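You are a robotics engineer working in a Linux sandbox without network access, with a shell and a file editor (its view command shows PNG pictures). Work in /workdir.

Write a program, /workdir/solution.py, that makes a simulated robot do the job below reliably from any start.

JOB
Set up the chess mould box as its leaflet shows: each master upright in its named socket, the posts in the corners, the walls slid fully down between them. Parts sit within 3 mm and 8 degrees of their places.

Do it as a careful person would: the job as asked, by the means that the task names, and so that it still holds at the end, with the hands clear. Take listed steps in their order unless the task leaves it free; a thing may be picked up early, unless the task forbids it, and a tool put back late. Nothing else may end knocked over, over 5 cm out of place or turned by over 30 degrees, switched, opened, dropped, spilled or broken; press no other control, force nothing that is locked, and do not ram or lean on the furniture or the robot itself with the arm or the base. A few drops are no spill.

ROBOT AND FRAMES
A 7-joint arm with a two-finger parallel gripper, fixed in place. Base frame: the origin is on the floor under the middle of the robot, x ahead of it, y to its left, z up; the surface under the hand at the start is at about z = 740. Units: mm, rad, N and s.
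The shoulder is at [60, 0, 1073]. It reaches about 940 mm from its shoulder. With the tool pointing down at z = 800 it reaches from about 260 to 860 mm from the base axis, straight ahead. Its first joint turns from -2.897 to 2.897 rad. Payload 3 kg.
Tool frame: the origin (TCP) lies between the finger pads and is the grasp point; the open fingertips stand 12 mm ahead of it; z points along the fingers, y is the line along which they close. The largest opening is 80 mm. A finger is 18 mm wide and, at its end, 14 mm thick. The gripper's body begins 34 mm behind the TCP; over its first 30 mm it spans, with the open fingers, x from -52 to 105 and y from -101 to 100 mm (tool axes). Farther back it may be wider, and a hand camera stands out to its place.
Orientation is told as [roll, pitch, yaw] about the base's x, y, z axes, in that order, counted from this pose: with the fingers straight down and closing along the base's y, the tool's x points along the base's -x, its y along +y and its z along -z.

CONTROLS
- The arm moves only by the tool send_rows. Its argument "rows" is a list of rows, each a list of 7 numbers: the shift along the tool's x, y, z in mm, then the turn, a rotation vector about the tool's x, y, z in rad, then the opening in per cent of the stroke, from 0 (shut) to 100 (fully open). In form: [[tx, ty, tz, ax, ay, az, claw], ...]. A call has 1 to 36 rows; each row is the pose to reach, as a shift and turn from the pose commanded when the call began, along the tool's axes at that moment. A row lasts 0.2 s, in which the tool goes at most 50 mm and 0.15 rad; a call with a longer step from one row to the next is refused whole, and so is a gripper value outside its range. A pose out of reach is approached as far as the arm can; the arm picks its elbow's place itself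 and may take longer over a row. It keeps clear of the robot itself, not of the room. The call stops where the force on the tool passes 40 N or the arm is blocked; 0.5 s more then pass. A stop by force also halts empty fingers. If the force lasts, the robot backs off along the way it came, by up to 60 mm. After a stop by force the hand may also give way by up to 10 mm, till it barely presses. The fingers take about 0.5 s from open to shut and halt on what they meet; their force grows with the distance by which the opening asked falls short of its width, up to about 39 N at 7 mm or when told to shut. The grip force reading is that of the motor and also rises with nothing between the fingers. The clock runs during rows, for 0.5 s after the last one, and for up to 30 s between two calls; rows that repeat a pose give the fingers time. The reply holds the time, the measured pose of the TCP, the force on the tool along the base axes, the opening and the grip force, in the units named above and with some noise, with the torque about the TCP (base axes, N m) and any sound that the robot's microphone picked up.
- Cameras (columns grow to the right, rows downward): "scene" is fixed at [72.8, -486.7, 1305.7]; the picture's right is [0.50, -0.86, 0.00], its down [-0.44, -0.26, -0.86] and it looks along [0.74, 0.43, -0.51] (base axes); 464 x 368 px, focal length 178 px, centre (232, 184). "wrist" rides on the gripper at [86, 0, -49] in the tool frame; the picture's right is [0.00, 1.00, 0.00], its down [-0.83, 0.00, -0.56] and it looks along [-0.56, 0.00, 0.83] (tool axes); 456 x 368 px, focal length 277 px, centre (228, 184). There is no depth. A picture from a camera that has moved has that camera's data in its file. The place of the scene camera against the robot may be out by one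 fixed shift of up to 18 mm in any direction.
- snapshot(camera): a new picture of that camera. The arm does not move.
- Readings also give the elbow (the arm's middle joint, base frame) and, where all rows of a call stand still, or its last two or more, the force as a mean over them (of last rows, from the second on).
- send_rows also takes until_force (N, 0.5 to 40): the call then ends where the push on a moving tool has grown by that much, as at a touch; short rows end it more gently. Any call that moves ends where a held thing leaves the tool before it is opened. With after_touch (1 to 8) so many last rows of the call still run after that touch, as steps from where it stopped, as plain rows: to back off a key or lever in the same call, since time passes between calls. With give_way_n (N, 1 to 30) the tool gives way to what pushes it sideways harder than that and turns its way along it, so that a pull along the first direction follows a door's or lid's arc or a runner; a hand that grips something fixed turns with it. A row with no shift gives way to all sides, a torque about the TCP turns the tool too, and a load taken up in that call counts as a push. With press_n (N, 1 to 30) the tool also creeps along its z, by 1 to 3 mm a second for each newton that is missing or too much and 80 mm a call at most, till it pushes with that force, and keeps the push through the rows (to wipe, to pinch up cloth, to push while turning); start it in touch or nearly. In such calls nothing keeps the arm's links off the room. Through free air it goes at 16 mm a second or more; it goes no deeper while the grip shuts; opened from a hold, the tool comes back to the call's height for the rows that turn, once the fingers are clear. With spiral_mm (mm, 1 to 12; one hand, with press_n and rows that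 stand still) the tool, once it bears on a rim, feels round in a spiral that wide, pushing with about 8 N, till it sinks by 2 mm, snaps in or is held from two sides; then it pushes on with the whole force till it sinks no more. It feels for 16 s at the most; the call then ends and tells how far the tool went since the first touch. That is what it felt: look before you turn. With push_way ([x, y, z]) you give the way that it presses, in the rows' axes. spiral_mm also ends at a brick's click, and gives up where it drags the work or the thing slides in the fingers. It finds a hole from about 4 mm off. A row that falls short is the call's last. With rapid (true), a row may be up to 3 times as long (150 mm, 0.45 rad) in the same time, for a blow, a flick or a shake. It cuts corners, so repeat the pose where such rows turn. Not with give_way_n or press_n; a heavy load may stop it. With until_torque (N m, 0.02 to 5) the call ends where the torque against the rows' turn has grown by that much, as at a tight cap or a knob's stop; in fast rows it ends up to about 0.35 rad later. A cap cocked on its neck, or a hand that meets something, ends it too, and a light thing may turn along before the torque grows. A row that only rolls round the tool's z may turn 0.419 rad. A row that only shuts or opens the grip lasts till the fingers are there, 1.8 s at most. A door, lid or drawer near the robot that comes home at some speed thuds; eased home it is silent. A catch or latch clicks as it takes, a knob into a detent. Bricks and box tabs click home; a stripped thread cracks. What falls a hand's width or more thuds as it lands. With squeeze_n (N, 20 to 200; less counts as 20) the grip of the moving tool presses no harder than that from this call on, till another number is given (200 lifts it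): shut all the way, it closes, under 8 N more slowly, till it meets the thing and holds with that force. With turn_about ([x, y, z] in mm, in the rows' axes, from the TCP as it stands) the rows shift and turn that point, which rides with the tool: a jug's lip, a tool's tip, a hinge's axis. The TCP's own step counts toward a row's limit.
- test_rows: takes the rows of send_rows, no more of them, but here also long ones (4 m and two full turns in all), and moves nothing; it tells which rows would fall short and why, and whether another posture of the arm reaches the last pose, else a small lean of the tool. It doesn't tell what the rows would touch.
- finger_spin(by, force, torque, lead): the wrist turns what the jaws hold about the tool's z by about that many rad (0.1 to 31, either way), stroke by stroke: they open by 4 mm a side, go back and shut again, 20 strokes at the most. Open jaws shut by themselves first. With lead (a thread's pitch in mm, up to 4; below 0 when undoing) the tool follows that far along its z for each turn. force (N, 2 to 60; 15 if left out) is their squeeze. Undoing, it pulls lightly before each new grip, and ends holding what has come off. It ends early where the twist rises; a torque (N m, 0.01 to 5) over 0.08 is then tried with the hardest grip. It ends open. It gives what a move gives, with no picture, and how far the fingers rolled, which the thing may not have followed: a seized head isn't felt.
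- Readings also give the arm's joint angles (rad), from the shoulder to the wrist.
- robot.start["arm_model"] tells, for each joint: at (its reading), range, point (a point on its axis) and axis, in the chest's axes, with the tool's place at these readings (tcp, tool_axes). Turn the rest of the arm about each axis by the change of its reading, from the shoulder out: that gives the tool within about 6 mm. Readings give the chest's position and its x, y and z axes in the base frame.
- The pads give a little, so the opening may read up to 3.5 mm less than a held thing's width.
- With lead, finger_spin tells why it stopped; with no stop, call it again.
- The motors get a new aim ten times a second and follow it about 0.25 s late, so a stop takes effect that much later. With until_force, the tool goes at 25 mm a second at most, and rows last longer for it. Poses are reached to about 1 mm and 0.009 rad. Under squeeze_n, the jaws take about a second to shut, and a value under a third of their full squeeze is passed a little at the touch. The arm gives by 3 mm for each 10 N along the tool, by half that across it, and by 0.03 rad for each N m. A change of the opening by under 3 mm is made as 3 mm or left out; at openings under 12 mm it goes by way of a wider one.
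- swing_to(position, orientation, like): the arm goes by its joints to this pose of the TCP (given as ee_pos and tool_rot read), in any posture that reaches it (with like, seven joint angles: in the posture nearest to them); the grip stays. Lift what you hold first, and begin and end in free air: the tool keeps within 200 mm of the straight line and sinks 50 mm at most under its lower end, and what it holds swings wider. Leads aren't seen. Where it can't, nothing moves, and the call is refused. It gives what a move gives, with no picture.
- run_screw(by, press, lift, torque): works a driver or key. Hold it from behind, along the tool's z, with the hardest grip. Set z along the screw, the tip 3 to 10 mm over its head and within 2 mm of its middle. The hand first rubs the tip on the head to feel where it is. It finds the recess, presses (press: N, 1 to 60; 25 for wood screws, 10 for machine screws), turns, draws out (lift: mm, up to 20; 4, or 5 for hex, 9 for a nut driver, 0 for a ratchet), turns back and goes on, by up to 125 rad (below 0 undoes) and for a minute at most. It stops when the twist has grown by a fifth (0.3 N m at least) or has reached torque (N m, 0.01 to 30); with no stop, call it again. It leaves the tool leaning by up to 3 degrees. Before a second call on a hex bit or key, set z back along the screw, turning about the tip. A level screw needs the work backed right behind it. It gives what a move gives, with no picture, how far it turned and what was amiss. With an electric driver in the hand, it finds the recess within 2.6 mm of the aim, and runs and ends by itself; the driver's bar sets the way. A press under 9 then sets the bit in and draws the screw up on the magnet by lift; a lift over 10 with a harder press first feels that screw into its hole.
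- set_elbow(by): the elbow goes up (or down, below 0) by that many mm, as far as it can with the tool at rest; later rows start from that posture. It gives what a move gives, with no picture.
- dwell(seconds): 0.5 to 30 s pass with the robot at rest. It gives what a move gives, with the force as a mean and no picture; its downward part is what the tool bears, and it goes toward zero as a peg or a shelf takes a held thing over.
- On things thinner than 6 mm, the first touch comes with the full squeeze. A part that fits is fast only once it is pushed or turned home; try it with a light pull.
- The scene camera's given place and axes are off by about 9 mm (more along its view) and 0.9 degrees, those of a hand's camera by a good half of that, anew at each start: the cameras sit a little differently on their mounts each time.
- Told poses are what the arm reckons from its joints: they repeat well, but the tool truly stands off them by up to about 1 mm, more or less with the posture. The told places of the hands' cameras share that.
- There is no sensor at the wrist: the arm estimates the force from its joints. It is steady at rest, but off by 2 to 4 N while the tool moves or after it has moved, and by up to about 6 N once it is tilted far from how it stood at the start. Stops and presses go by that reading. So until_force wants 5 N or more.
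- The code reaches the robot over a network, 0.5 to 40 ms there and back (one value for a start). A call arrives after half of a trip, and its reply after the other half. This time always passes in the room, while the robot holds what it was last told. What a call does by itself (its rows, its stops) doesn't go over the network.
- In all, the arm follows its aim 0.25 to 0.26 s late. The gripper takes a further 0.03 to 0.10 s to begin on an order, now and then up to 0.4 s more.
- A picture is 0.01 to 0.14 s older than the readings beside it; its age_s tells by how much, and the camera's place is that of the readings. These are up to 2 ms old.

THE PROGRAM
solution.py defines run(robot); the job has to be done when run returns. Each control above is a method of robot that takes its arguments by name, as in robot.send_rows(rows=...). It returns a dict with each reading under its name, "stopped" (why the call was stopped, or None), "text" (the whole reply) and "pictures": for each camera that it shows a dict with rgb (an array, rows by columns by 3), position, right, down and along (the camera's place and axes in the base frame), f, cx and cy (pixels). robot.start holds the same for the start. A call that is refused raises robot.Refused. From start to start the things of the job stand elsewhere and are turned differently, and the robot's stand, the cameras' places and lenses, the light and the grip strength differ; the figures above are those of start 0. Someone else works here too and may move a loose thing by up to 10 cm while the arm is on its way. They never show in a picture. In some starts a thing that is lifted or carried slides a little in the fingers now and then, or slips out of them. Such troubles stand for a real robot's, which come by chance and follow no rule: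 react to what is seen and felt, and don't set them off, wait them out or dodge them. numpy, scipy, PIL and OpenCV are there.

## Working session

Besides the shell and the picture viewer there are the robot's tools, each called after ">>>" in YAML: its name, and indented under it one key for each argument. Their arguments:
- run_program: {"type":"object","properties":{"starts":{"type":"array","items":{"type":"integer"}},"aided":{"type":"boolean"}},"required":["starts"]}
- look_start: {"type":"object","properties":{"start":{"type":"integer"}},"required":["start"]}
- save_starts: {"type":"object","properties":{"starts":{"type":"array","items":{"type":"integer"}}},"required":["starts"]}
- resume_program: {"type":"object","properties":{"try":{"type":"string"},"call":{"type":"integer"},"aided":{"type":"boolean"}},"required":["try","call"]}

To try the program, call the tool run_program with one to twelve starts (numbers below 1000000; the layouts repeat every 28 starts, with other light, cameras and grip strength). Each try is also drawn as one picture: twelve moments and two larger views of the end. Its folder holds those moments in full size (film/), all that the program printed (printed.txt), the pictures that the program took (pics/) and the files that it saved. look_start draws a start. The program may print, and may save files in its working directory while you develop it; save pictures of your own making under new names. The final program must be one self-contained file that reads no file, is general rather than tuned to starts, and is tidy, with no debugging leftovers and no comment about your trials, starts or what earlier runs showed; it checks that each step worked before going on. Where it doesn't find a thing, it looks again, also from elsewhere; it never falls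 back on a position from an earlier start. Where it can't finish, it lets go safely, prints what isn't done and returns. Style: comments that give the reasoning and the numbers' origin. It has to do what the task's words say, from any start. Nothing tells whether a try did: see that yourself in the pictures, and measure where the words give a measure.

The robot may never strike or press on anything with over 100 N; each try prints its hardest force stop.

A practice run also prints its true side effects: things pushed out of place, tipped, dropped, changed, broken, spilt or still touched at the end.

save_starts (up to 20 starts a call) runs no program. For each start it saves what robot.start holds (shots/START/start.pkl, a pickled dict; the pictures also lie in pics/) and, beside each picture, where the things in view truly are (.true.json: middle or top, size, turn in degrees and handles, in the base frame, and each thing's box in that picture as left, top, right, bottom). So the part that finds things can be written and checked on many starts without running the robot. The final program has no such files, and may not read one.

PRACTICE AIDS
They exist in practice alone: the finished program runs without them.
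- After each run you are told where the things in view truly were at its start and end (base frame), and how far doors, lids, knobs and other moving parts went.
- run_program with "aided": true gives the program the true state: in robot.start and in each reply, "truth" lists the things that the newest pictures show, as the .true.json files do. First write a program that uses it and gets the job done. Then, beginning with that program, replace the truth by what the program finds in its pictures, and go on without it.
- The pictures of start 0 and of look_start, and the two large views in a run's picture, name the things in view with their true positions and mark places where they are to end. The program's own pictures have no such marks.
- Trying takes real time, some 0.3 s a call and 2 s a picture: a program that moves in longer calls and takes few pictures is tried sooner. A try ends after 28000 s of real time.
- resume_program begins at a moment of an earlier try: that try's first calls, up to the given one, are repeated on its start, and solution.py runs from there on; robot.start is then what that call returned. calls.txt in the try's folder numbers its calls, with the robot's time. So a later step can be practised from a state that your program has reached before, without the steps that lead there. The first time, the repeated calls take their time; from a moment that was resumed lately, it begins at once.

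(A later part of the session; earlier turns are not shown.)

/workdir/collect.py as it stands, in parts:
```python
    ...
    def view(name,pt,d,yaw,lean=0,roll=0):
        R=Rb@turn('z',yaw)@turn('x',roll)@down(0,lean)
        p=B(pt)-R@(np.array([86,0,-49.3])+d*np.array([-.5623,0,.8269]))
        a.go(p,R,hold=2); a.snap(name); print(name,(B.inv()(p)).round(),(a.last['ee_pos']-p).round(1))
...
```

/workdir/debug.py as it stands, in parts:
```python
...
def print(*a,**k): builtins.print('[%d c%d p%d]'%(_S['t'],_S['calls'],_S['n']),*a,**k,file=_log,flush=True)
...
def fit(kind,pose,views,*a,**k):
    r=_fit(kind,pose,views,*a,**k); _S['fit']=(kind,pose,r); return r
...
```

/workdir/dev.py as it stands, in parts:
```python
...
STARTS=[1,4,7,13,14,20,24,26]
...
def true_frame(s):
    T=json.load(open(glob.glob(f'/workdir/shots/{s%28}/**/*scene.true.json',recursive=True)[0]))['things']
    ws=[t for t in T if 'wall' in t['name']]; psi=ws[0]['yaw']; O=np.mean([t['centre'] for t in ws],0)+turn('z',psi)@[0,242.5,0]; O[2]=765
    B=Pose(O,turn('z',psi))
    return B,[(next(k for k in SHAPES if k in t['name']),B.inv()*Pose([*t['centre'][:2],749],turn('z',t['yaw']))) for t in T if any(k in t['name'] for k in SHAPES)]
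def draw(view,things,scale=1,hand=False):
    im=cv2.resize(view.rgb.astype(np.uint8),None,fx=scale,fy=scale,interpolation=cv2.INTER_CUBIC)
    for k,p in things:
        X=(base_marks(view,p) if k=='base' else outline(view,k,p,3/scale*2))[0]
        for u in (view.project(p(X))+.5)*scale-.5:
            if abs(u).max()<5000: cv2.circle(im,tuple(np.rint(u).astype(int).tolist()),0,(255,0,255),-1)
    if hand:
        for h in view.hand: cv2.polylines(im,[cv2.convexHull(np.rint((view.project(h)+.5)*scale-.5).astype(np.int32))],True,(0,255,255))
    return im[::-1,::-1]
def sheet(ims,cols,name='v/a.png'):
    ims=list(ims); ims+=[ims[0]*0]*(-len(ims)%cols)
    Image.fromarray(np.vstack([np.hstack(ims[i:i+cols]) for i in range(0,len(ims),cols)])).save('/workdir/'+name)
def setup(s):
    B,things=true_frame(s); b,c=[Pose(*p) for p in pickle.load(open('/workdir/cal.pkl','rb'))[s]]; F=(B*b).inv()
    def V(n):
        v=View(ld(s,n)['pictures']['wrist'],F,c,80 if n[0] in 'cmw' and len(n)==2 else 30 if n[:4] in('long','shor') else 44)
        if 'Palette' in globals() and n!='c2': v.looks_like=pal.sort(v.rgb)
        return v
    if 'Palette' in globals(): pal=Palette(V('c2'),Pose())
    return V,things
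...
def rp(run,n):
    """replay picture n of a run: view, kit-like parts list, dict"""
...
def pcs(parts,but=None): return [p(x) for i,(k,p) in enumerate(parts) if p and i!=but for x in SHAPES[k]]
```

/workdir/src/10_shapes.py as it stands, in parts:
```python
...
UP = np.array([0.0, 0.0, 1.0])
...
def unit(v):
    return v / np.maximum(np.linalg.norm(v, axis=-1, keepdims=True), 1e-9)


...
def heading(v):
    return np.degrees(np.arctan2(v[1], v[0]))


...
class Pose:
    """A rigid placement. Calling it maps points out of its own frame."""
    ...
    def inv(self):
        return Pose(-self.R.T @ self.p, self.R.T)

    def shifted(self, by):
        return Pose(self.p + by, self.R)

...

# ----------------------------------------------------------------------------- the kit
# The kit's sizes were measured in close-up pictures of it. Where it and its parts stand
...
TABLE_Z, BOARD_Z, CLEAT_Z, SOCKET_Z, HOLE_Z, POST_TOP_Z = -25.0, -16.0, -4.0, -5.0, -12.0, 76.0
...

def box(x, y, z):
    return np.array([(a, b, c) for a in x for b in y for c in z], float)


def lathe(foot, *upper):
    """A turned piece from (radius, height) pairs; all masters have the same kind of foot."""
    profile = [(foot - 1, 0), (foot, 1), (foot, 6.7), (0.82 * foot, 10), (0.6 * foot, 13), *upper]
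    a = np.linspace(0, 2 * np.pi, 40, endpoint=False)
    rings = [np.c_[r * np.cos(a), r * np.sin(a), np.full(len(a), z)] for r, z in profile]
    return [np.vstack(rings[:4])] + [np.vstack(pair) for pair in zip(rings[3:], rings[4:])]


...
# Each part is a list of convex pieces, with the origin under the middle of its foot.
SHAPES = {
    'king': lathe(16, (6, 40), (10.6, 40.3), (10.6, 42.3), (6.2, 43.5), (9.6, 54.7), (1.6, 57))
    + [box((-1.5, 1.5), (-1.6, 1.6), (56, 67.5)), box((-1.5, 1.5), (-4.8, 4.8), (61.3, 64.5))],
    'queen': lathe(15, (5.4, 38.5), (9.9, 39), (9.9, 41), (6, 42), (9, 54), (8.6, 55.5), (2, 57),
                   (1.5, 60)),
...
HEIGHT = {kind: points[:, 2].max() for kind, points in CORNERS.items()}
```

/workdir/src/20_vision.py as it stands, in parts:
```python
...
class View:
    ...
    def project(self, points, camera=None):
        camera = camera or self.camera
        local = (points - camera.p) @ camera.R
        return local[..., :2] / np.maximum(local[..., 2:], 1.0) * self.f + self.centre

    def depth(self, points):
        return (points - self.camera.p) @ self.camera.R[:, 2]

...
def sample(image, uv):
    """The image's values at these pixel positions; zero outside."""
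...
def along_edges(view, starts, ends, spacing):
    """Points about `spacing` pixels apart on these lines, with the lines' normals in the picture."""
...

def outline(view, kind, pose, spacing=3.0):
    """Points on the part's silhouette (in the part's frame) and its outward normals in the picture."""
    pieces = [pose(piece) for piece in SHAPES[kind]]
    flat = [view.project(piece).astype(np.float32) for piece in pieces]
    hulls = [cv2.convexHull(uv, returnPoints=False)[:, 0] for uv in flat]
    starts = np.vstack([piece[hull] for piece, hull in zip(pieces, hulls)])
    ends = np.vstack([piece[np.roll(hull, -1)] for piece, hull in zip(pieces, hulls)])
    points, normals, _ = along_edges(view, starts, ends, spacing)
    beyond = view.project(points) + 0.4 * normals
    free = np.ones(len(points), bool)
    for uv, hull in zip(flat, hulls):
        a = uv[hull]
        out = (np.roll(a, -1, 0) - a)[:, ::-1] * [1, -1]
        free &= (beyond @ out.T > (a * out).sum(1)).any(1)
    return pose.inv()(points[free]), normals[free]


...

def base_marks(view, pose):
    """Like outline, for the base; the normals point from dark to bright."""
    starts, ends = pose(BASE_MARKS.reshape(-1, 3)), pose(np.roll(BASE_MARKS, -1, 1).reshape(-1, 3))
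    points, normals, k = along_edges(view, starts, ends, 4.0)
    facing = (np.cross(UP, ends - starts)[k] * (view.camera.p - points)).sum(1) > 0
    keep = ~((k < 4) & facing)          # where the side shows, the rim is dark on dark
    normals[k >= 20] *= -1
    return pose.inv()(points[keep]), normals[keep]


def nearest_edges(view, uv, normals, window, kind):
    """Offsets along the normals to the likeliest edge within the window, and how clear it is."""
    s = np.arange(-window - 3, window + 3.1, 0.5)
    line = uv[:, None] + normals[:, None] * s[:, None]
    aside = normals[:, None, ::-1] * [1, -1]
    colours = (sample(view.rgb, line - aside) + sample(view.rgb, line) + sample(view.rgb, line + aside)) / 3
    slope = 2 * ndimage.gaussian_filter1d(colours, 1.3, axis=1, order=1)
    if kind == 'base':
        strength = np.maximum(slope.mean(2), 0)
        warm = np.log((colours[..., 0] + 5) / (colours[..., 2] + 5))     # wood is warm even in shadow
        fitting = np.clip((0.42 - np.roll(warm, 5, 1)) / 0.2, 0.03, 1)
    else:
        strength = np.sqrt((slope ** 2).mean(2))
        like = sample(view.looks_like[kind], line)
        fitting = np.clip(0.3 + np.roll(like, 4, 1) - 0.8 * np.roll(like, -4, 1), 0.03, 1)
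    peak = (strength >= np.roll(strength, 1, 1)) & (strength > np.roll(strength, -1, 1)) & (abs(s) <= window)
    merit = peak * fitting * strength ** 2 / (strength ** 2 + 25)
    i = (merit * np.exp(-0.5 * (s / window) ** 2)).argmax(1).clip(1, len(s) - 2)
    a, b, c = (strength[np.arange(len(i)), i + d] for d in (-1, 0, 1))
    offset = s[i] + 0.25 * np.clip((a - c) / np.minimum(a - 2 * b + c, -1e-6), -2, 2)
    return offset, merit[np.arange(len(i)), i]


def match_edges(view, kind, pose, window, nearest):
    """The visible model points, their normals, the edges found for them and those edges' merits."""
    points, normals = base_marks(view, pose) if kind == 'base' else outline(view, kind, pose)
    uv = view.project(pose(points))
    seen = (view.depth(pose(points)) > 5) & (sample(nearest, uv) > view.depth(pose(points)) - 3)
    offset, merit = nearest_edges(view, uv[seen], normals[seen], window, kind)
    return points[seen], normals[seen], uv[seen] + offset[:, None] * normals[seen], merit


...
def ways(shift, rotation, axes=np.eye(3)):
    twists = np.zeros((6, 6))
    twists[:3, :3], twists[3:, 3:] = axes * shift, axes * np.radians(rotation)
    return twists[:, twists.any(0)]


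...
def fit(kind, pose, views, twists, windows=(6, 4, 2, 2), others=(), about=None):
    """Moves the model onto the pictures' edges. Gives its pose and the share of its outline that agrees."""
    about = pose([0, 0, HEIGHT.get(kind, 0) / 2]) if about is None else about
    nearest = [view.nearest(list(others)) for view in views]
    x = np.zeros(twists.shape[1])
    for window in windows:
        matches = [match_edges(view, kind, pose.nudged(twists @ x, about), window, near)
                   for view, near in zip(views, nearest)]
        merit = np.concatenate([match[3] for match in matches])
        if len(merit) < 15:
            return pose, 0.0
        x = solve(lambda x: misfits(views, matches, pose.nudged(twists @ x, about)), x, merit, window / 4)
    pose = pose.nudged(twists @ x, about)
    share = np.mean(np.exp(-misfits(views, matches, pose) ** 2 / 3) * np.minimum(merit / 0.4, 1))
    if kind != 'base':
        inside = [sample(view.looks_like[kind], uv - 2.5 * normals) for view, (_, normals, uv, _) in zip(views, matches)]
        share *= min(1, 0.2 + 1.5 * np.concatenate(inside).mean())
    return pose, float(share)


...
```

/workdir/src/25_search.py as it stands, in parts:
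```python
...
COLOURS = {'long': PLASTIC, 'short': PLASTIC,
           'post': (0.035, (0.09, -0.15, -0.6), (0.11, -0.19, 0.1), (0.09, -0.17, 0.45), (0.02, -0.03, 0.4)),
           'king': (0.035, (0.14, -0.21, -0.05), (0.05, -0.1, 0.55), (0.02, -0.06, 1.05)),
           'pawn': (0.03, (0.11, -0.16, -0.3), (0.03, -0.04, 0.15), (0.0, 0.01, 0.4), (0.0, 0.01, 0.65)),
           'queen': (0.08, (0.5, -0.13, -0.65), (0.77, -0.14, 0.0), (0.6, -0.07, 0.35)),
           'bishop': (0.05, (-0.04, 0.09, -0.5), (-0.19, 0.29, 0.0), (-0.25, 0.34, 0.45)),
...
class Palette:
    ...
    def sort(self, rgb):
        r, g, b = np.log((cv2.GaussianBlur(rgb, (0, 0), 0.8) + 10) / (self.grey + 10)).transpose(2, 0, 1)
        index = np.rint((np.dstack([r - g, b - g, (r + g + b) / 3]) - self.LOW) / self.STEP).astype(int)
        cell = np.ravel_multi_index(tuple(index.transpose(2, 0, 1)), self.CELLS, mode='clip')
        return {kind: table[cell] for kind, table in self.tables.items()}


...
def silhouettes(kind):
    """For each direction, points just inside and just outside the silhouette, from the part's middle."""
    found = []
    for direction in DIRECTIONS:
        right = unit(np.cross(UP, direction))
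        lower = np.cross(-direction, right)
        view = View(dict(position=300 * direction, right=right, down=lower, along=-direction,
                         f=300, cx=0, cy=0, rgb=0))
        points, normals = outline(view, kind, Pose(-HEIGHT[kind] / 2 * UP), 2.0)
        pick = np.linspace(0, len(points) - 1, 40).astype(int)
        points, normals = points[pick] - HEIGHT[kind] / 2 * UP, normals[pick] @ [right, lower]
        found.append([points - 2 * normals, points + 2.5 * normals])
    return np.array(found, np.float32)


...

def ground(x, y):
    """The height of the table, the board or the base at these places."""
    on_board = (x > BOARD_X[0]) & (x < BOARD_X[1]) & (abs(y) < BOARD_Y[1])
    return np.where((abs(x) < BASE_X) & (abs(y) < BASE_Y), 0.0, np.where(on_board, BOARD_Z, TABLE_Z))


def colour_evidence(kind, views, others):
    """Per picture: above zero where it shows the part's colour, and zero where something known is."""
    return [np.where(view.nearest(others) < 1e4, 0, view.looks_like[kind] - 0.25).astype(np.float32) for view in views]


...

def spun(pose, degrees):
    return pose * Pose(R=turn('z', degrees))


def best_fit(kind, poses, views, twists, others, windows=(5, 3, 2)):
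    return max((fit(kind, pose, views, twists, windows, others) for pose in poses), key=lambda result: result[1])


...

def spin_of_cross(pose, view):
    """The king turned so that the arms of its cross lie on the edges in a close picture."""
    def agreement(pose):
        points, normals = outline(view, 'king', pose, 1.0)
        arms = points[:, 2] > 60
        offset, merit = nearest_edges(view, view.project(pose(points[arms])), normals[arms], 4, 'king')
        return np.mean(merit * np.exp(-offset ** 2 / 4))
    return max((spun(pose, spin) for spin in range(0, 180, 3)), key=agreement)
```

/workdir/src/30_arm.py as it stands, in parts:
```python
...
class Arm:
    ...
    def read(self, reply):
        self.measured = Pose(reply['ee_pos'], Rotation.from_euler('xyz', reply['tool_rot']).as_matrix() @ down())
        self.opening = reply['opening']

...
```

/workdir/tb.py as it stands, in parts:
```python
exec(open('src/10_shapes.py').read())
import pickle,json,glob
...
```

View /workdir/v/a.png

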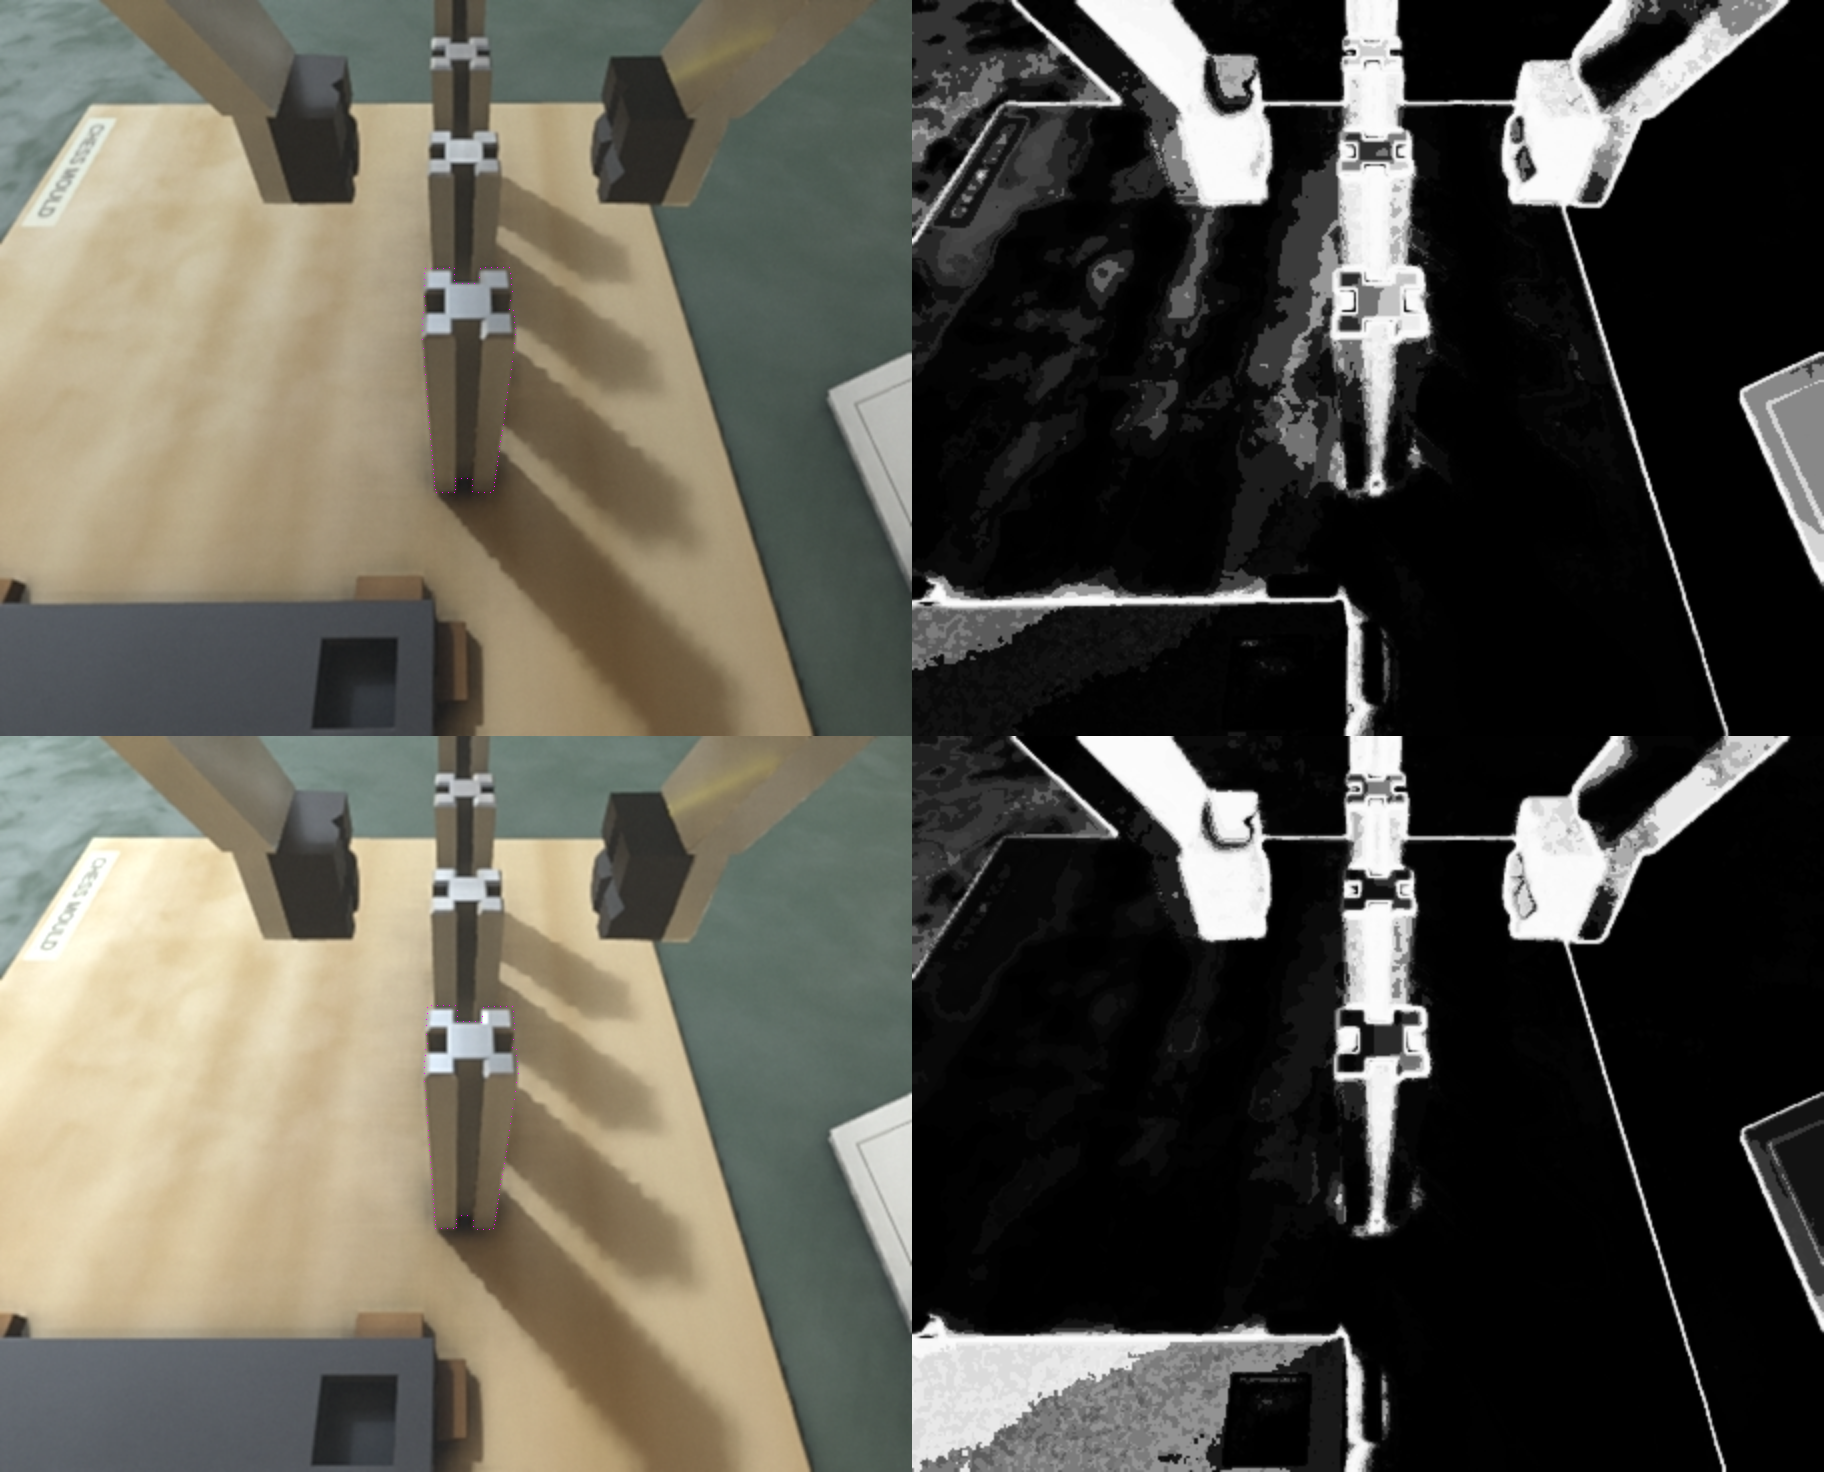

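```bash
cd /workdir && cat > t1.py <<'EOF'
from dev import *
ims=[]
def crop(v,things,pt,w=60,h=50,sc=4):
    im=draw(v,things,sc)[::-1,::-1]; u=(v.project(np.array([pt]))[0]*sc).astype(int)
    im=np.pad(im,((400,400),(400,400),(0,0))); u+=400
    return im[u[1]-h*sc:u[1]+h*sc,u[0]-w*sc:u[0]+w*sc][::-1,::-1]
for n in (21,22,23,30):
    v,parts,d=rp('013',n)
    p=parts[1][1]
    ims.append(crop(v,[('king',p)] if n!=22 else [],p([0,0,57])))
for s in STARTS:
    V,things=setup(s); v=V('king_lo'); p=[p for k,p in things if k=='king'][0]
    p=spun(p,90)
    p,q=fit('king',p,[v],ways([2,2,0],[0,0,0]))
    ims.append(crop(v,[('king',p)],p([0,0,57]))); print(s,heading(p.R[:,0]),heading(spin_of_cross(p,v).R[:,0]))
sheet(ims,4)
EOF
python3 t1.py
```

```text
1 -2.416266536514082e-14 176.99999999999997
4 0.0 0.0
7 0.0 177.0
13 -2.416266536514082e-14 104.99999999999999
14 160.99999999999997 169.99999999999997
20 -14.000000000000014 141.99999999999997
24 122.0 -64.00000000000004
26 0.0 89.99999999999999
```

View /workdir/v/a.png

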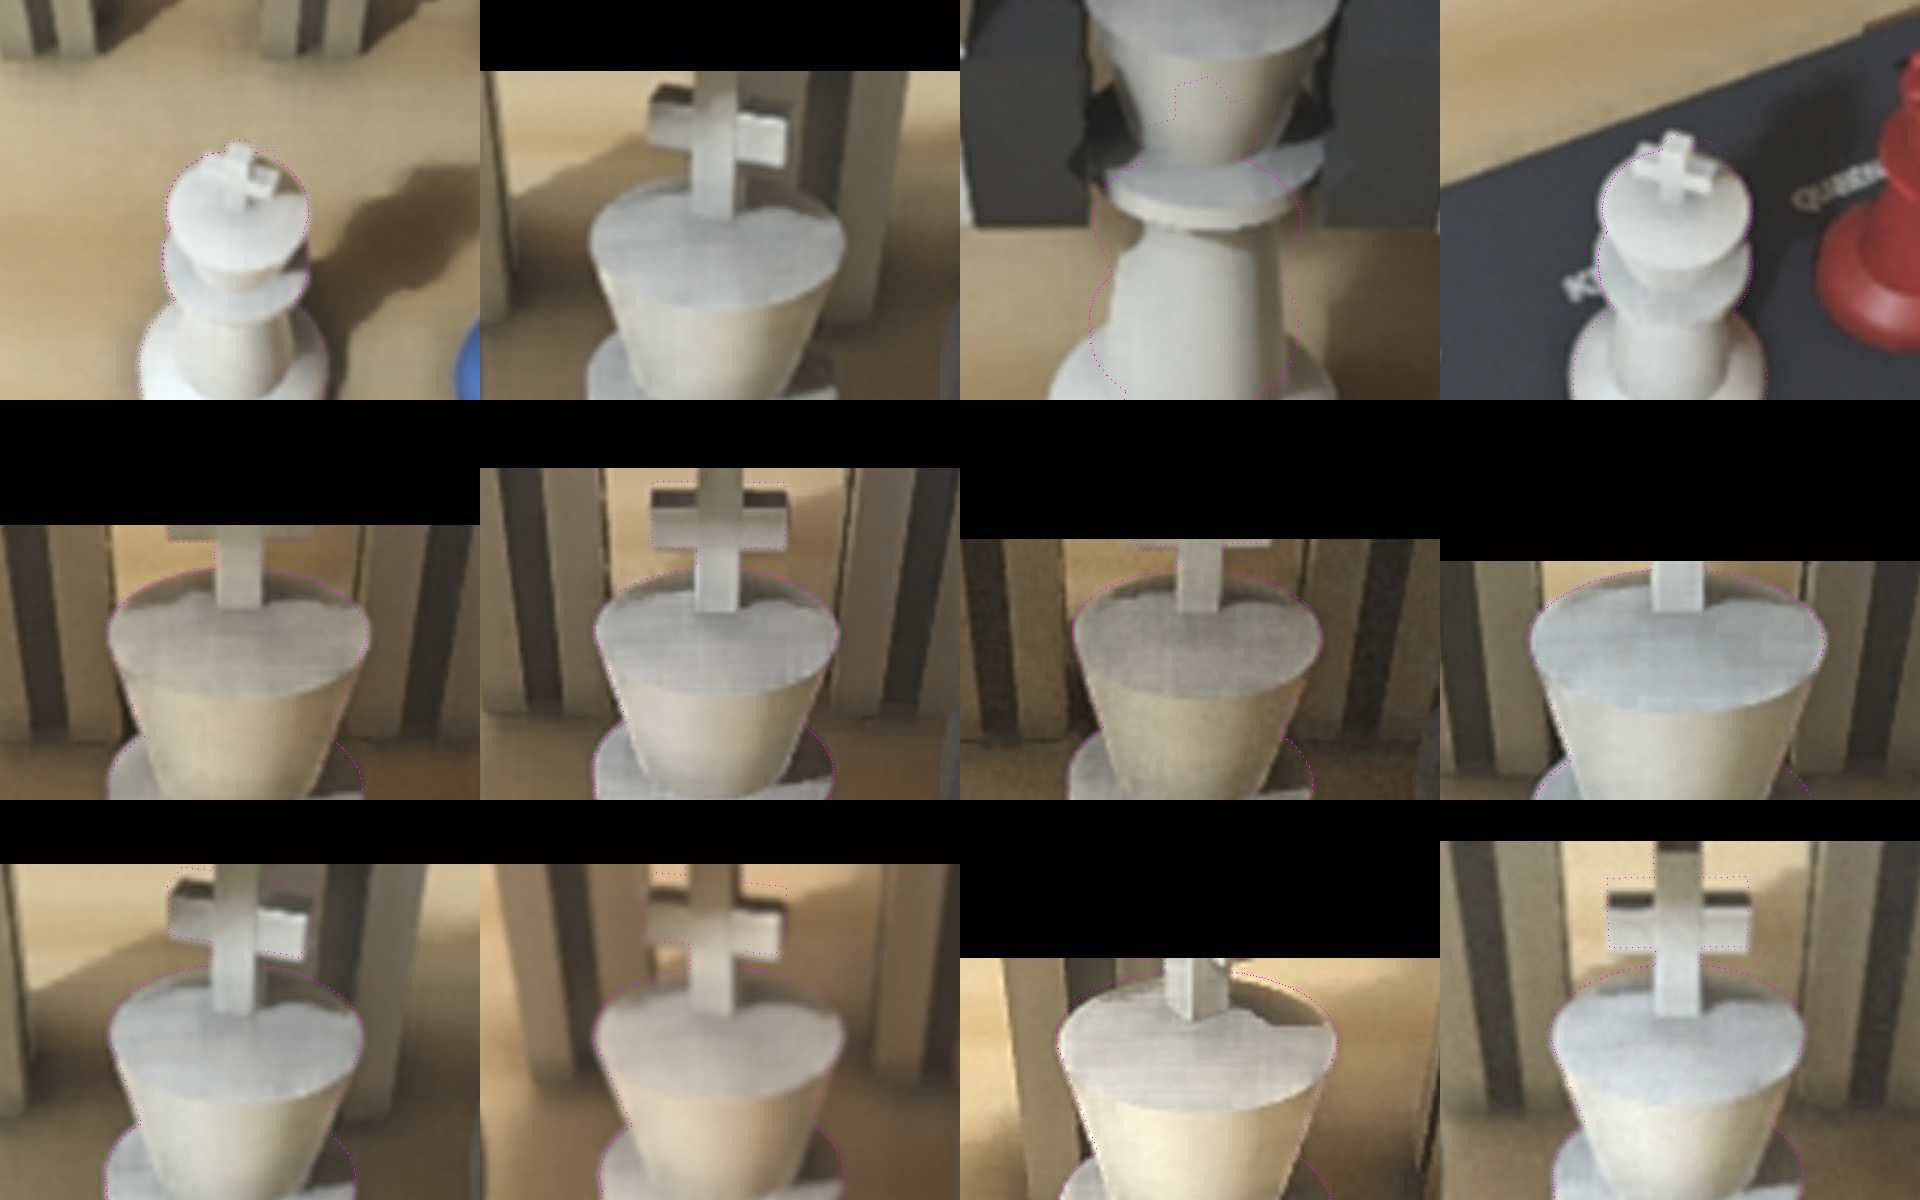

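```bash
cd /workdir && python3 - <<'EOF'
import re
p='src/20_vision.py'; s=open(p).read()
s=s.replace('''def outline(view, kind, pose, spacing=3.0):
    """Points on the part's silhouette (in the part's frame) and its outward normals in the picture."""
    pieces = [pose(piece) for piece in SHAPES[kind]]
    flat =''','''def outline(view, pieces, spacing):
    """Points on the silhouette of these convex pieces, and its outward normals in the picture."""
    flat =''')
s=s.replace("    return pose.inv()(points[free]), normals[free]\n","    return points[free], normals[free]\n")
s=s.replace('''def base_marks(view, pose):
    """Like outline, for the base; the normals point from dark to bright."""''','''def base_marks(view, pose):
    """The base's edges; their normals point from dark to bright."""''')
s=s.replace('''    return pose.inv()(points[keep]), normals[keep]

''','''    return points[keep], normals[keep]


# On one face of a post: the two lips of its slot and the two halves of its top edge.
CREASES = np.array([[(10, 3, 12), (10, 3, 88)], [(10, -3, 12), (10, -3, 88)],
                    [(10, 3, 88), (10, 10, 88)], [(10, -3, 88), (10, -10, 88)]], float)


def marks(view, kind, pose):
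    """Points on the edges that the thing should show, with their normals in the picture."""
    if kind == 'base':
        return base_marks(view, pose)
    pieces = [pose(piece) for piece in SHAPES[kind]]
    for piece in pieces:                # what is sunk into the base does not show
        piece[:, 2] = np.maximum(piece[:, 2], ground(*pose.p[:2]) if pose.tilt < 10 else TABLE_Z)
    found = [outline(view, pieces, 1.0 if kind == 'cross' else 3.0)]
    for face in (spun(pose, spin) for spin in (0, 90, 180, 270) if kind == 'post'):
        if unit(view.camera.p - face([10, 0, 44])) @ face.R[:, 0] > 0.25:
            found.append(along_edges(view, face(CREASES[:, 0]), face(CREASES[:, 1]), 4.0)[:2])
    return map(np.vstack, zip(*found))

''')
s=s.replace('''        strength = np.sqrt((slope ** 2).mean(2))
        like = sample(view.looks_like[kind], line)
        fitting = np.clip(0.3 + np.roll(like, 4, 1) - 0.8 * np.roll(like, -4, 1), 0.03, 1)
''','''        strength, fitting = np.sqrt((slope ** 2).mean(2)), 0.7
        if kind not in BY_EDGES:
            like = sample(view.looks_like[kind], line)
            fitting = np.clip(0.3 + np.roll(like, 4, 1) - 0.8 * np.roll(like, -4, 1), 0.03, 1)
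''')
s=s.replace('''def nearest_edges(''','''# Close up, a post mirrors the wood and the king's cross lies in the hand's shadow: colour tells nothing.
BY_EDGES = ('base', 'post', 'cross')


def nearest_edges(''')
s=s.replace('''    points, normals = base_marks(view, pose) if kind == 'base' else outline(view, kind, pose)
    uv = view.project(pose(points))
    seen = (view.depth(pose(points)) > 5) & (sample(nearest, uv) > view.depth(pose(points)) - 3)
    offset, merit = nearest_edges(view, uv[seen], normals[seen], window, kind)
    return points[seen], normals[seen], uv[seen] + offset[:, None] * normals[seen], merit
''','''    points, normals = marks(view, kind, pose)
    uv = view.project(points)
    seen = (view.depth(points) > 5) & (sample(nearest, uv) > view.depth(points) - 3)
    offset, merit = nearest_edges(view, uv[seen], normals[seen], window, kind)
    return pose.inv()(points[seen]), normals[seen], uv[seen] + offset[:, None] * normals[seen], merit
''')
s=s.replace("    if kind != 'base':\n        inside","    if kind not in BY_EDGES:\n        inside")
open(p,'w').write(s)

p='src/25_search.py'; s=open(p).read()
s=s.replace('''        points, normals = outline(view, kind, Pose(-HEIGHT[kind] / 2 * UP), 2.0)
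        pick = np.linspace(0, len(points) - 1, 40).astype(int)
        points, normals = points[pick] - HEIGHT[kind] / 2 * UP, normals[pick] @ [right, lower]
''','''        points, normals = outline(view, [piece - HEIGHT[kind] / 2 * UP for piece in SHAPES[kind]], 2.0)
        pick = np.linspace(0, len(points) - 1, 40).astype(int)
        points, normals = points[pick], normals[pick] @ [right, lower]
''')
g=s[s.index('def ground('):s.index('def colour_evidence')]
s=s.replace(g,'')
sp=s[s.index('def spun('):s.index('def best_fit')]
s=s.replace(sp,'')
s=s[:s.index('def spin_of_cross')]+'''def spin_of_cross(pose, view):
    """The king turned so that its cross lies on the edges in a close picture."""
    cross, _ = best_fit('cross', [spun(pose, spin) for spin in range(0, 180, 12)], [view],
                        ways([0.3, 0.3, 0.3], [0, 0, 8]), (), (3, 2, 2))
    return Pose(pose.p, cross.R)
'''
open(p,'w').write(s)

p='src/10_shapes.py'; s=open(p).read()
s=s.replace("# ----------------------------------------------------------------------------- the kit",sp+"# ----------------------------------------------------------------------------- the kit")
s=s.replace("def box(x, y, z):",g+"def box(x, y, z):")
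s=s.replace('''SHAPES = {
    'king': lathe(16, (6, 40), (10.6, 40.3), (10.6, 42.3), (6.2, 43.5), (9.6, 54.7), (1.6, 57))
    + [box((-1.5, 1.5), (-1.6, 1.6), (56, 67.5)), box((-1.5, 1.5), (-4.8, 4.8), (61.3, 64.5))],
''','''CROSS = [box((-1.5, 1.5), (-1.6, 1.6), (57, 67.5)), box((-1.5, 1.5), (-4.8, 4.8), (61.1, 64.1))]
SHAPES = {
    'cross': CROSS,
    'king': lathe(16, (6, 40), (10.6, 40.3), (10.6, 42.3), (6.2, 43.5), (9.6, 54.7), (1.6, 57)) + CROSS,
''')
open(p,'w').write(s)
s=open('dev.py').read()
s=s.replace('''        X=(base_marks(view,p) if k=='base' else outline(view,k,p,3/scale*2))[0]
        for u in (view.project(p(X))+.5)*scale-.5:''','''        X=list(marks(view,k,p))[0]
        for u in (view.project(X)+.5)*scale-.5:''').replace("0,(255,0,255),-1)","int(scale>2),(255,0,255),-1)")
s=s.replace("next(k for k in SHAPES if k in t['name'])","next(k for k in COLOURS if k in t['name'])").replace("any(k in t['name'] for k in SHAPES)","any(k in t['name'] for k in COLOURS)")
s+='''
def crop(v,things,pt,w=60,h=50,sc=4):
    im=draw(v,things,sc)[::-1,::-1]; u=(v.project(np.array([pt]))[0]*sc).astype(int)
    im=np.pad(im,((900,900),(900,900),(0,0))); u+=900
    return im[u[1]-h*sc:u[1]+h*sc,u[0]-w*sc:u[0]+w*sc][::-1,::-1]
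'''
open('dev.py','w').write(s)
EOF
cat > t1.py <<'EOF'
from dev import *
ims=[]
for n in (21,22,30):
    v,parts,d=rp('013',n)
    p=parts[1][1]
    p,q=fit('king',p,[v],ways([2,2,0],[0,0,0])); c=spin_of_cross(p,v); print(n,q,p.p,heading(c.R[:,0])%180)
    ims.append(crop(v,[('cross',c)],p([0,0,60]),30,25,8))
for s in STARTS:
    V,things=setup(s); p0=[p for k,p in things if k=='king'][0]
    for nm in ('king_lo','king_hi'):
        v=V(nm)
        p=spun(p0,90)
        p,q=fit('king',p,[v],ways([2,2,0],[0,0,0])); c=spin_of_cross(p,v)
        if nm=='king_lo': ims.append(crop(v,[('cross',c)],p([0,0,60]),30,25,8))
        print(s,nm,'%.0f %.0f'%(heading(p.R[:,0])%180,heading(c.R[:,0])%180))
sheet(ims,4)
for n in (63,69,75):
    v,parts,d=rp('013',n)
    i=min((i for i,(k,p) in enumerate(parts) if k=='post'),key=lambda i:np.linalg.norm(parts[i][1].p))
    for sh in (0,15,40):
        pose,q=fit('post',parts[i][1].shifted([sh,0,0]),[v],ways([2,2,0],[0,0,3]),(6,4,2,2),pcs(parts,i)); print('post',sh,q,pose.p)
for n,i in ((20,0),(30,1),(37,2),(48,3),(55,4),(62,5)):
    v,parts,d=rp('013',n); k,p=parts[i]
    pose,q=fit(k,p,[v],ways([2,2,0],[0,0,3]),(6,4,2,2),pcs(parts,i)); print(k,q,pose.p-p.p)
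EOF
python3 t1.py
```

```text
21 0.8962606452010038 [  1.42 277.24 -16.  ] 158.7714884778363
22 0.7391784550525029 [  1.25 277.2  -16.  ] 88.13593364092662
30 0.924985751244788 [22.21  0.65 -5.  ] 136.68878083655412
1 king_lo 180 85
1 king_hi 180 85
4 king_lo 0 3
4 king_hi 0 89
7 king_lo 0 179
7 king_hi 0 84
13 king_lo 180 94
13 king_hi 180 89
14 king_lo 161 88
14 king_hi 161 158
20 king_lo 166 171
20 king_hi 166 164
24 king_lo 122 26
24 king_hi 122 123
26 king_lo 0 179
26 king_hi 0 179
post 0 0.8435418677381152 [ 84.81 150.43 -16.  ]
post 15 0.48828726415050044 [ 98.64 150.35 -16.  ]
post 40 0.1627694120669408 [123.09 149.28 -16.  ]
post 0 0.8373476443024784 [ 84.84 150.22 -16.  ]
post 15 0.5035733090547357 [ 98.81 150.36 -16.  ]
post 40 0.18122912846906697 [123.23 150.88 -16.  ]
post 0 0.8334612079548418 [ 84.85 150.39 -16.  ]
post 15 0.5141394999619959 [ 98.71 150.2  -16.  ]
post 40 0.17420083673415862 [121.76 149.79 -16.  ]
queen 0.8616394907044014 [ 0.69 -0.29  0.  ]
king 0.9229146503402703 [ 0.56  0.26 -0.  ]
bishop 0.9015510468180663 [ 0.82  0.29 -0.  ]
knight 0.8328196419889116 [ 0.66  1.17 -0.  ]
pawn 0.8908238670455844 [1.29 0.15 0.  ]
rook 0.7557944083383508 [ 1.06  0.54 -0.  ]
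```

View /workdir/v/a.png

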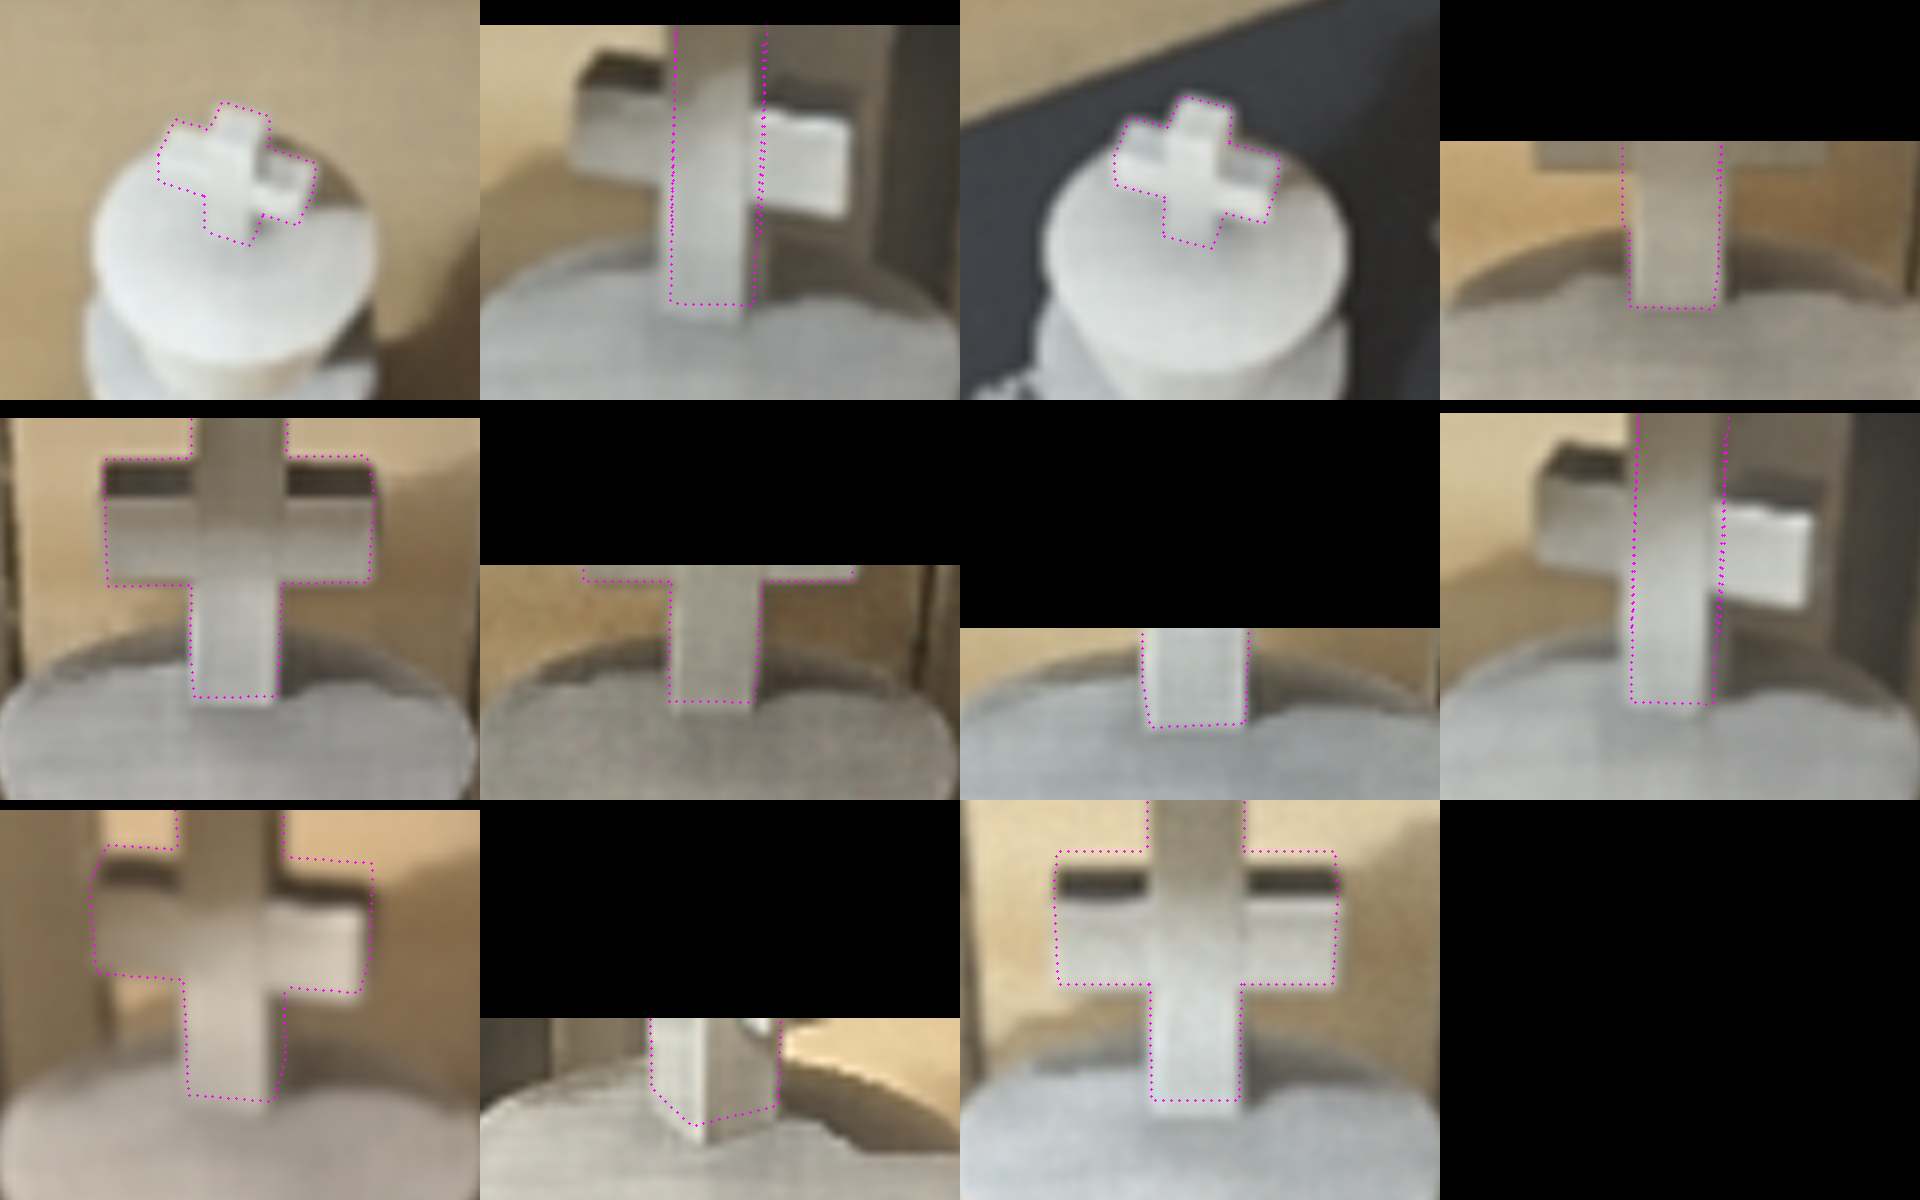

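```bash
cd /workdir && sed -i 's/box((-1.5, 1.5), (-1.6, 1.6), (57, 67.5)), box((-1.5, 1.5), (-4.8, 4.8), (61.1, 64.1))/box((-1.5, 1.5), (-1.5, 1.5), (56.7, 67.5)), box((-1.5, 1.5), (-4.7, 4.7), (61, 64))/' src/10_shapes.py && cat > t1.py <<'EOF'
from dev import *
def spin(p,views):
    R=[]
    for s in range(0,180,10):
        c,q=fit('cross',spun(p,s),views,ways([.3,.3,.3],[0,0,6]),(2,2,2))
        n=sum(len(list(marks(v,'cross',c))[0]) for v in views)
        R.append((n*(q-.3),q,heading(c.R[:,0])%180))
    R.sort(reverse=True); o=[r for r in R if abs((r[2]-R[0][2]+90)%180-90)>15][0]
    return np.array(R[0]),np.array(o)
for s in STARTS:
    V,things=setup(s); p0=[p for k,p in things if k=='king'][0]
    for nm in (['king_hi'],['m0','m1','m2']):
        vs=[V(n) for n in nm]
        p=spun(p0,90)
        p,q=fit('king',p,vs,ways([2,2,0],[0,0,0]))
        print(s,nm[0],'%.0f d%.0f'%(heading(p.R[:,0])%180,vs[0].depth(p([0,0,60]))),*spin(p,vs))
EOF
python3 t1.py
```

```text
1 king_hi 180 d163 [36.23  0.8  85.82] [ 29.43   0.78 176.12]
1 m0 180 d305 [53.32  0.86  2.2 ] [51.78  0.83 17.3 ]
4 king_hi 0 d168 [33.88  0.78 87.14] [ 25.1    0.73 172.64]
4 m0 0 d309 [ 54.59   0.84 168.01] [ 53.25   0.8  107.91]
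7 king_hi 0 d167 [35.72  0.81 86.02] [27.58  0.79 10.37]
7 m0 0 d309 [ 54.81   0.89 179.68] [52.35  0.81 20.03]
13 king_hi 180 d152 [34.42  0.75 88.71] [ 26.52   0.71 167.25]
13 m0 180 d295 [ 54.54   0.82 170.11] [ 53.9    0.78 111.55]
14 king_hi 161 d165 [ 26.72   0.77 158.19] [22.46  0.63 84.6 ]
14 m0 161 d306 [ 54.53   0.84 169.89] [ 46.46   0.78 152.85]
20 king_hi 166 d166 [ 28.11   0.79 161.82] [21.11  0.68 22.35]
20 m0 166 d303 [ 47.73   0.77 165.93] [42.04  0.75  3.72]
24 king_hi 122 d157 [ 32.73   0.93 123.05] [29.96  0.72 92.06]
24 m0 122 d306 [ 50.01   0.76 110.36] [ 46.39   0.77 126.11]
26 king_hi 0 d163 [30.88  0.74 85.07] [29.38  0.8   1.29]
26 m0 0 d305 [ 47.62   0.77 171.41] [43.28  0.76  8.88]
```

```bash
cd /workdir && cat > t1.py <<'EOF'
from dev import *
def spin(p,views,mode):
    R=[]
    for s in range(0,180,3):
        best=-1e9
        tot=0
        for v in views:
            P,N=marks(v,'cross',spun(p,s)); uv=v.project(P)
            sh=np.mgrid[-1.5:1.6:.5,-1.5:1.6:.5].reshape(2,-1).T[:,None]
            if mode==0:
                g=sample(v.rgb,uv+sh-N*.8)-sample(v.rgb,uv+sh+N*.8)
                sc=np.sqrt(np.linalg.norm(g,axis=2)).mean(1)
            elif mode==1:
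                g=sample(v.rgb,uv+sh-N*.8)-sample(v.rgb,uv+sh+N*.8)
                T=N[:,::-1]*[1,-1]
                h=sample(v.rgb,uv+sh-T*.8)-sample(v.rgb,uv+sh+T*.8)
                a,b=(g**2).sum(2),(h**2).sum(2)
                sc=((a-b)/(a+b+100)).mean(1)
            else:
                L=v.looks_like['king']; sc=(sample(L,uv+sh-N*1.2)-sample(L,uv+sh+N*1.2)).mean(1)
            tot+=sc.max()
        R.append((tot,heading(spun(p,s).R[:,0])%180))
    R.sort(reverse=True); o=[r for r in R if abs((r[1]-R[0][1]+90)%180-90)>15][0]
    return '%3.0f(%.2f)'%(R[0][1],o[0]/R[0][0])
for s in STARTS:
    V,things=setup(s); p0=[p for k,p in things if k=='king'][0]
    for nm in (['king_hi'],['m0','m1','m2']):
        vs=[V(n) for n in nm]
        p=spun(p0,90)
        p,q=fit('king',p,vs,ways([2,2,0],[0,0,0]))
        print(s,nm[0].ljust(8),'%3.0f'%(heading(p.R[:,0])%180),*[spin(p,vs,m) for m in range(3)])
EOF
python3 t1.py
```

```text
1 king_hi  180 174(1.00)  84(0.90) 168(0.88)
1 m0       180   3(0.94) 180(0.79)   3(1.00)
4 king_hi    0 147(1.00)   0(0.97)   3(0.98)
4 m0         0   3(0.94)   3(0.69)  45(0.96)
7 king_hi    0 168(0.97)  87(0.95) 159(0.95)
7 m0         0   0(0.97)   0(0.69)  54(0.99)
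13 king_hi  180 168(0.95) 177(0.74)  18(0.97)
13 m0       180 177(0.93) 177(0.79) 177(0.99)
14 king_hi  161 158(0.88) 155(0.74) 155(0.83)
14 m0       161 164(0.94) 173(0.92)  47(0.97)
20 king_hi  166 163(0.89) 163(0.63) 166(0.85)
20 m0       166   1(0.98) 166(0.95)  46(0.96)
24 king_hi  122 122(0.81) 125(0.68) 131(0.81)
24 m0       122 122(0.97) 119(0.79)   2(1.00)
26 king_hi    0   0(0.93)   3(0.73) 144(0.98)
26 m0         0 162(0.96)   0(0.81)  48(0.92)
```

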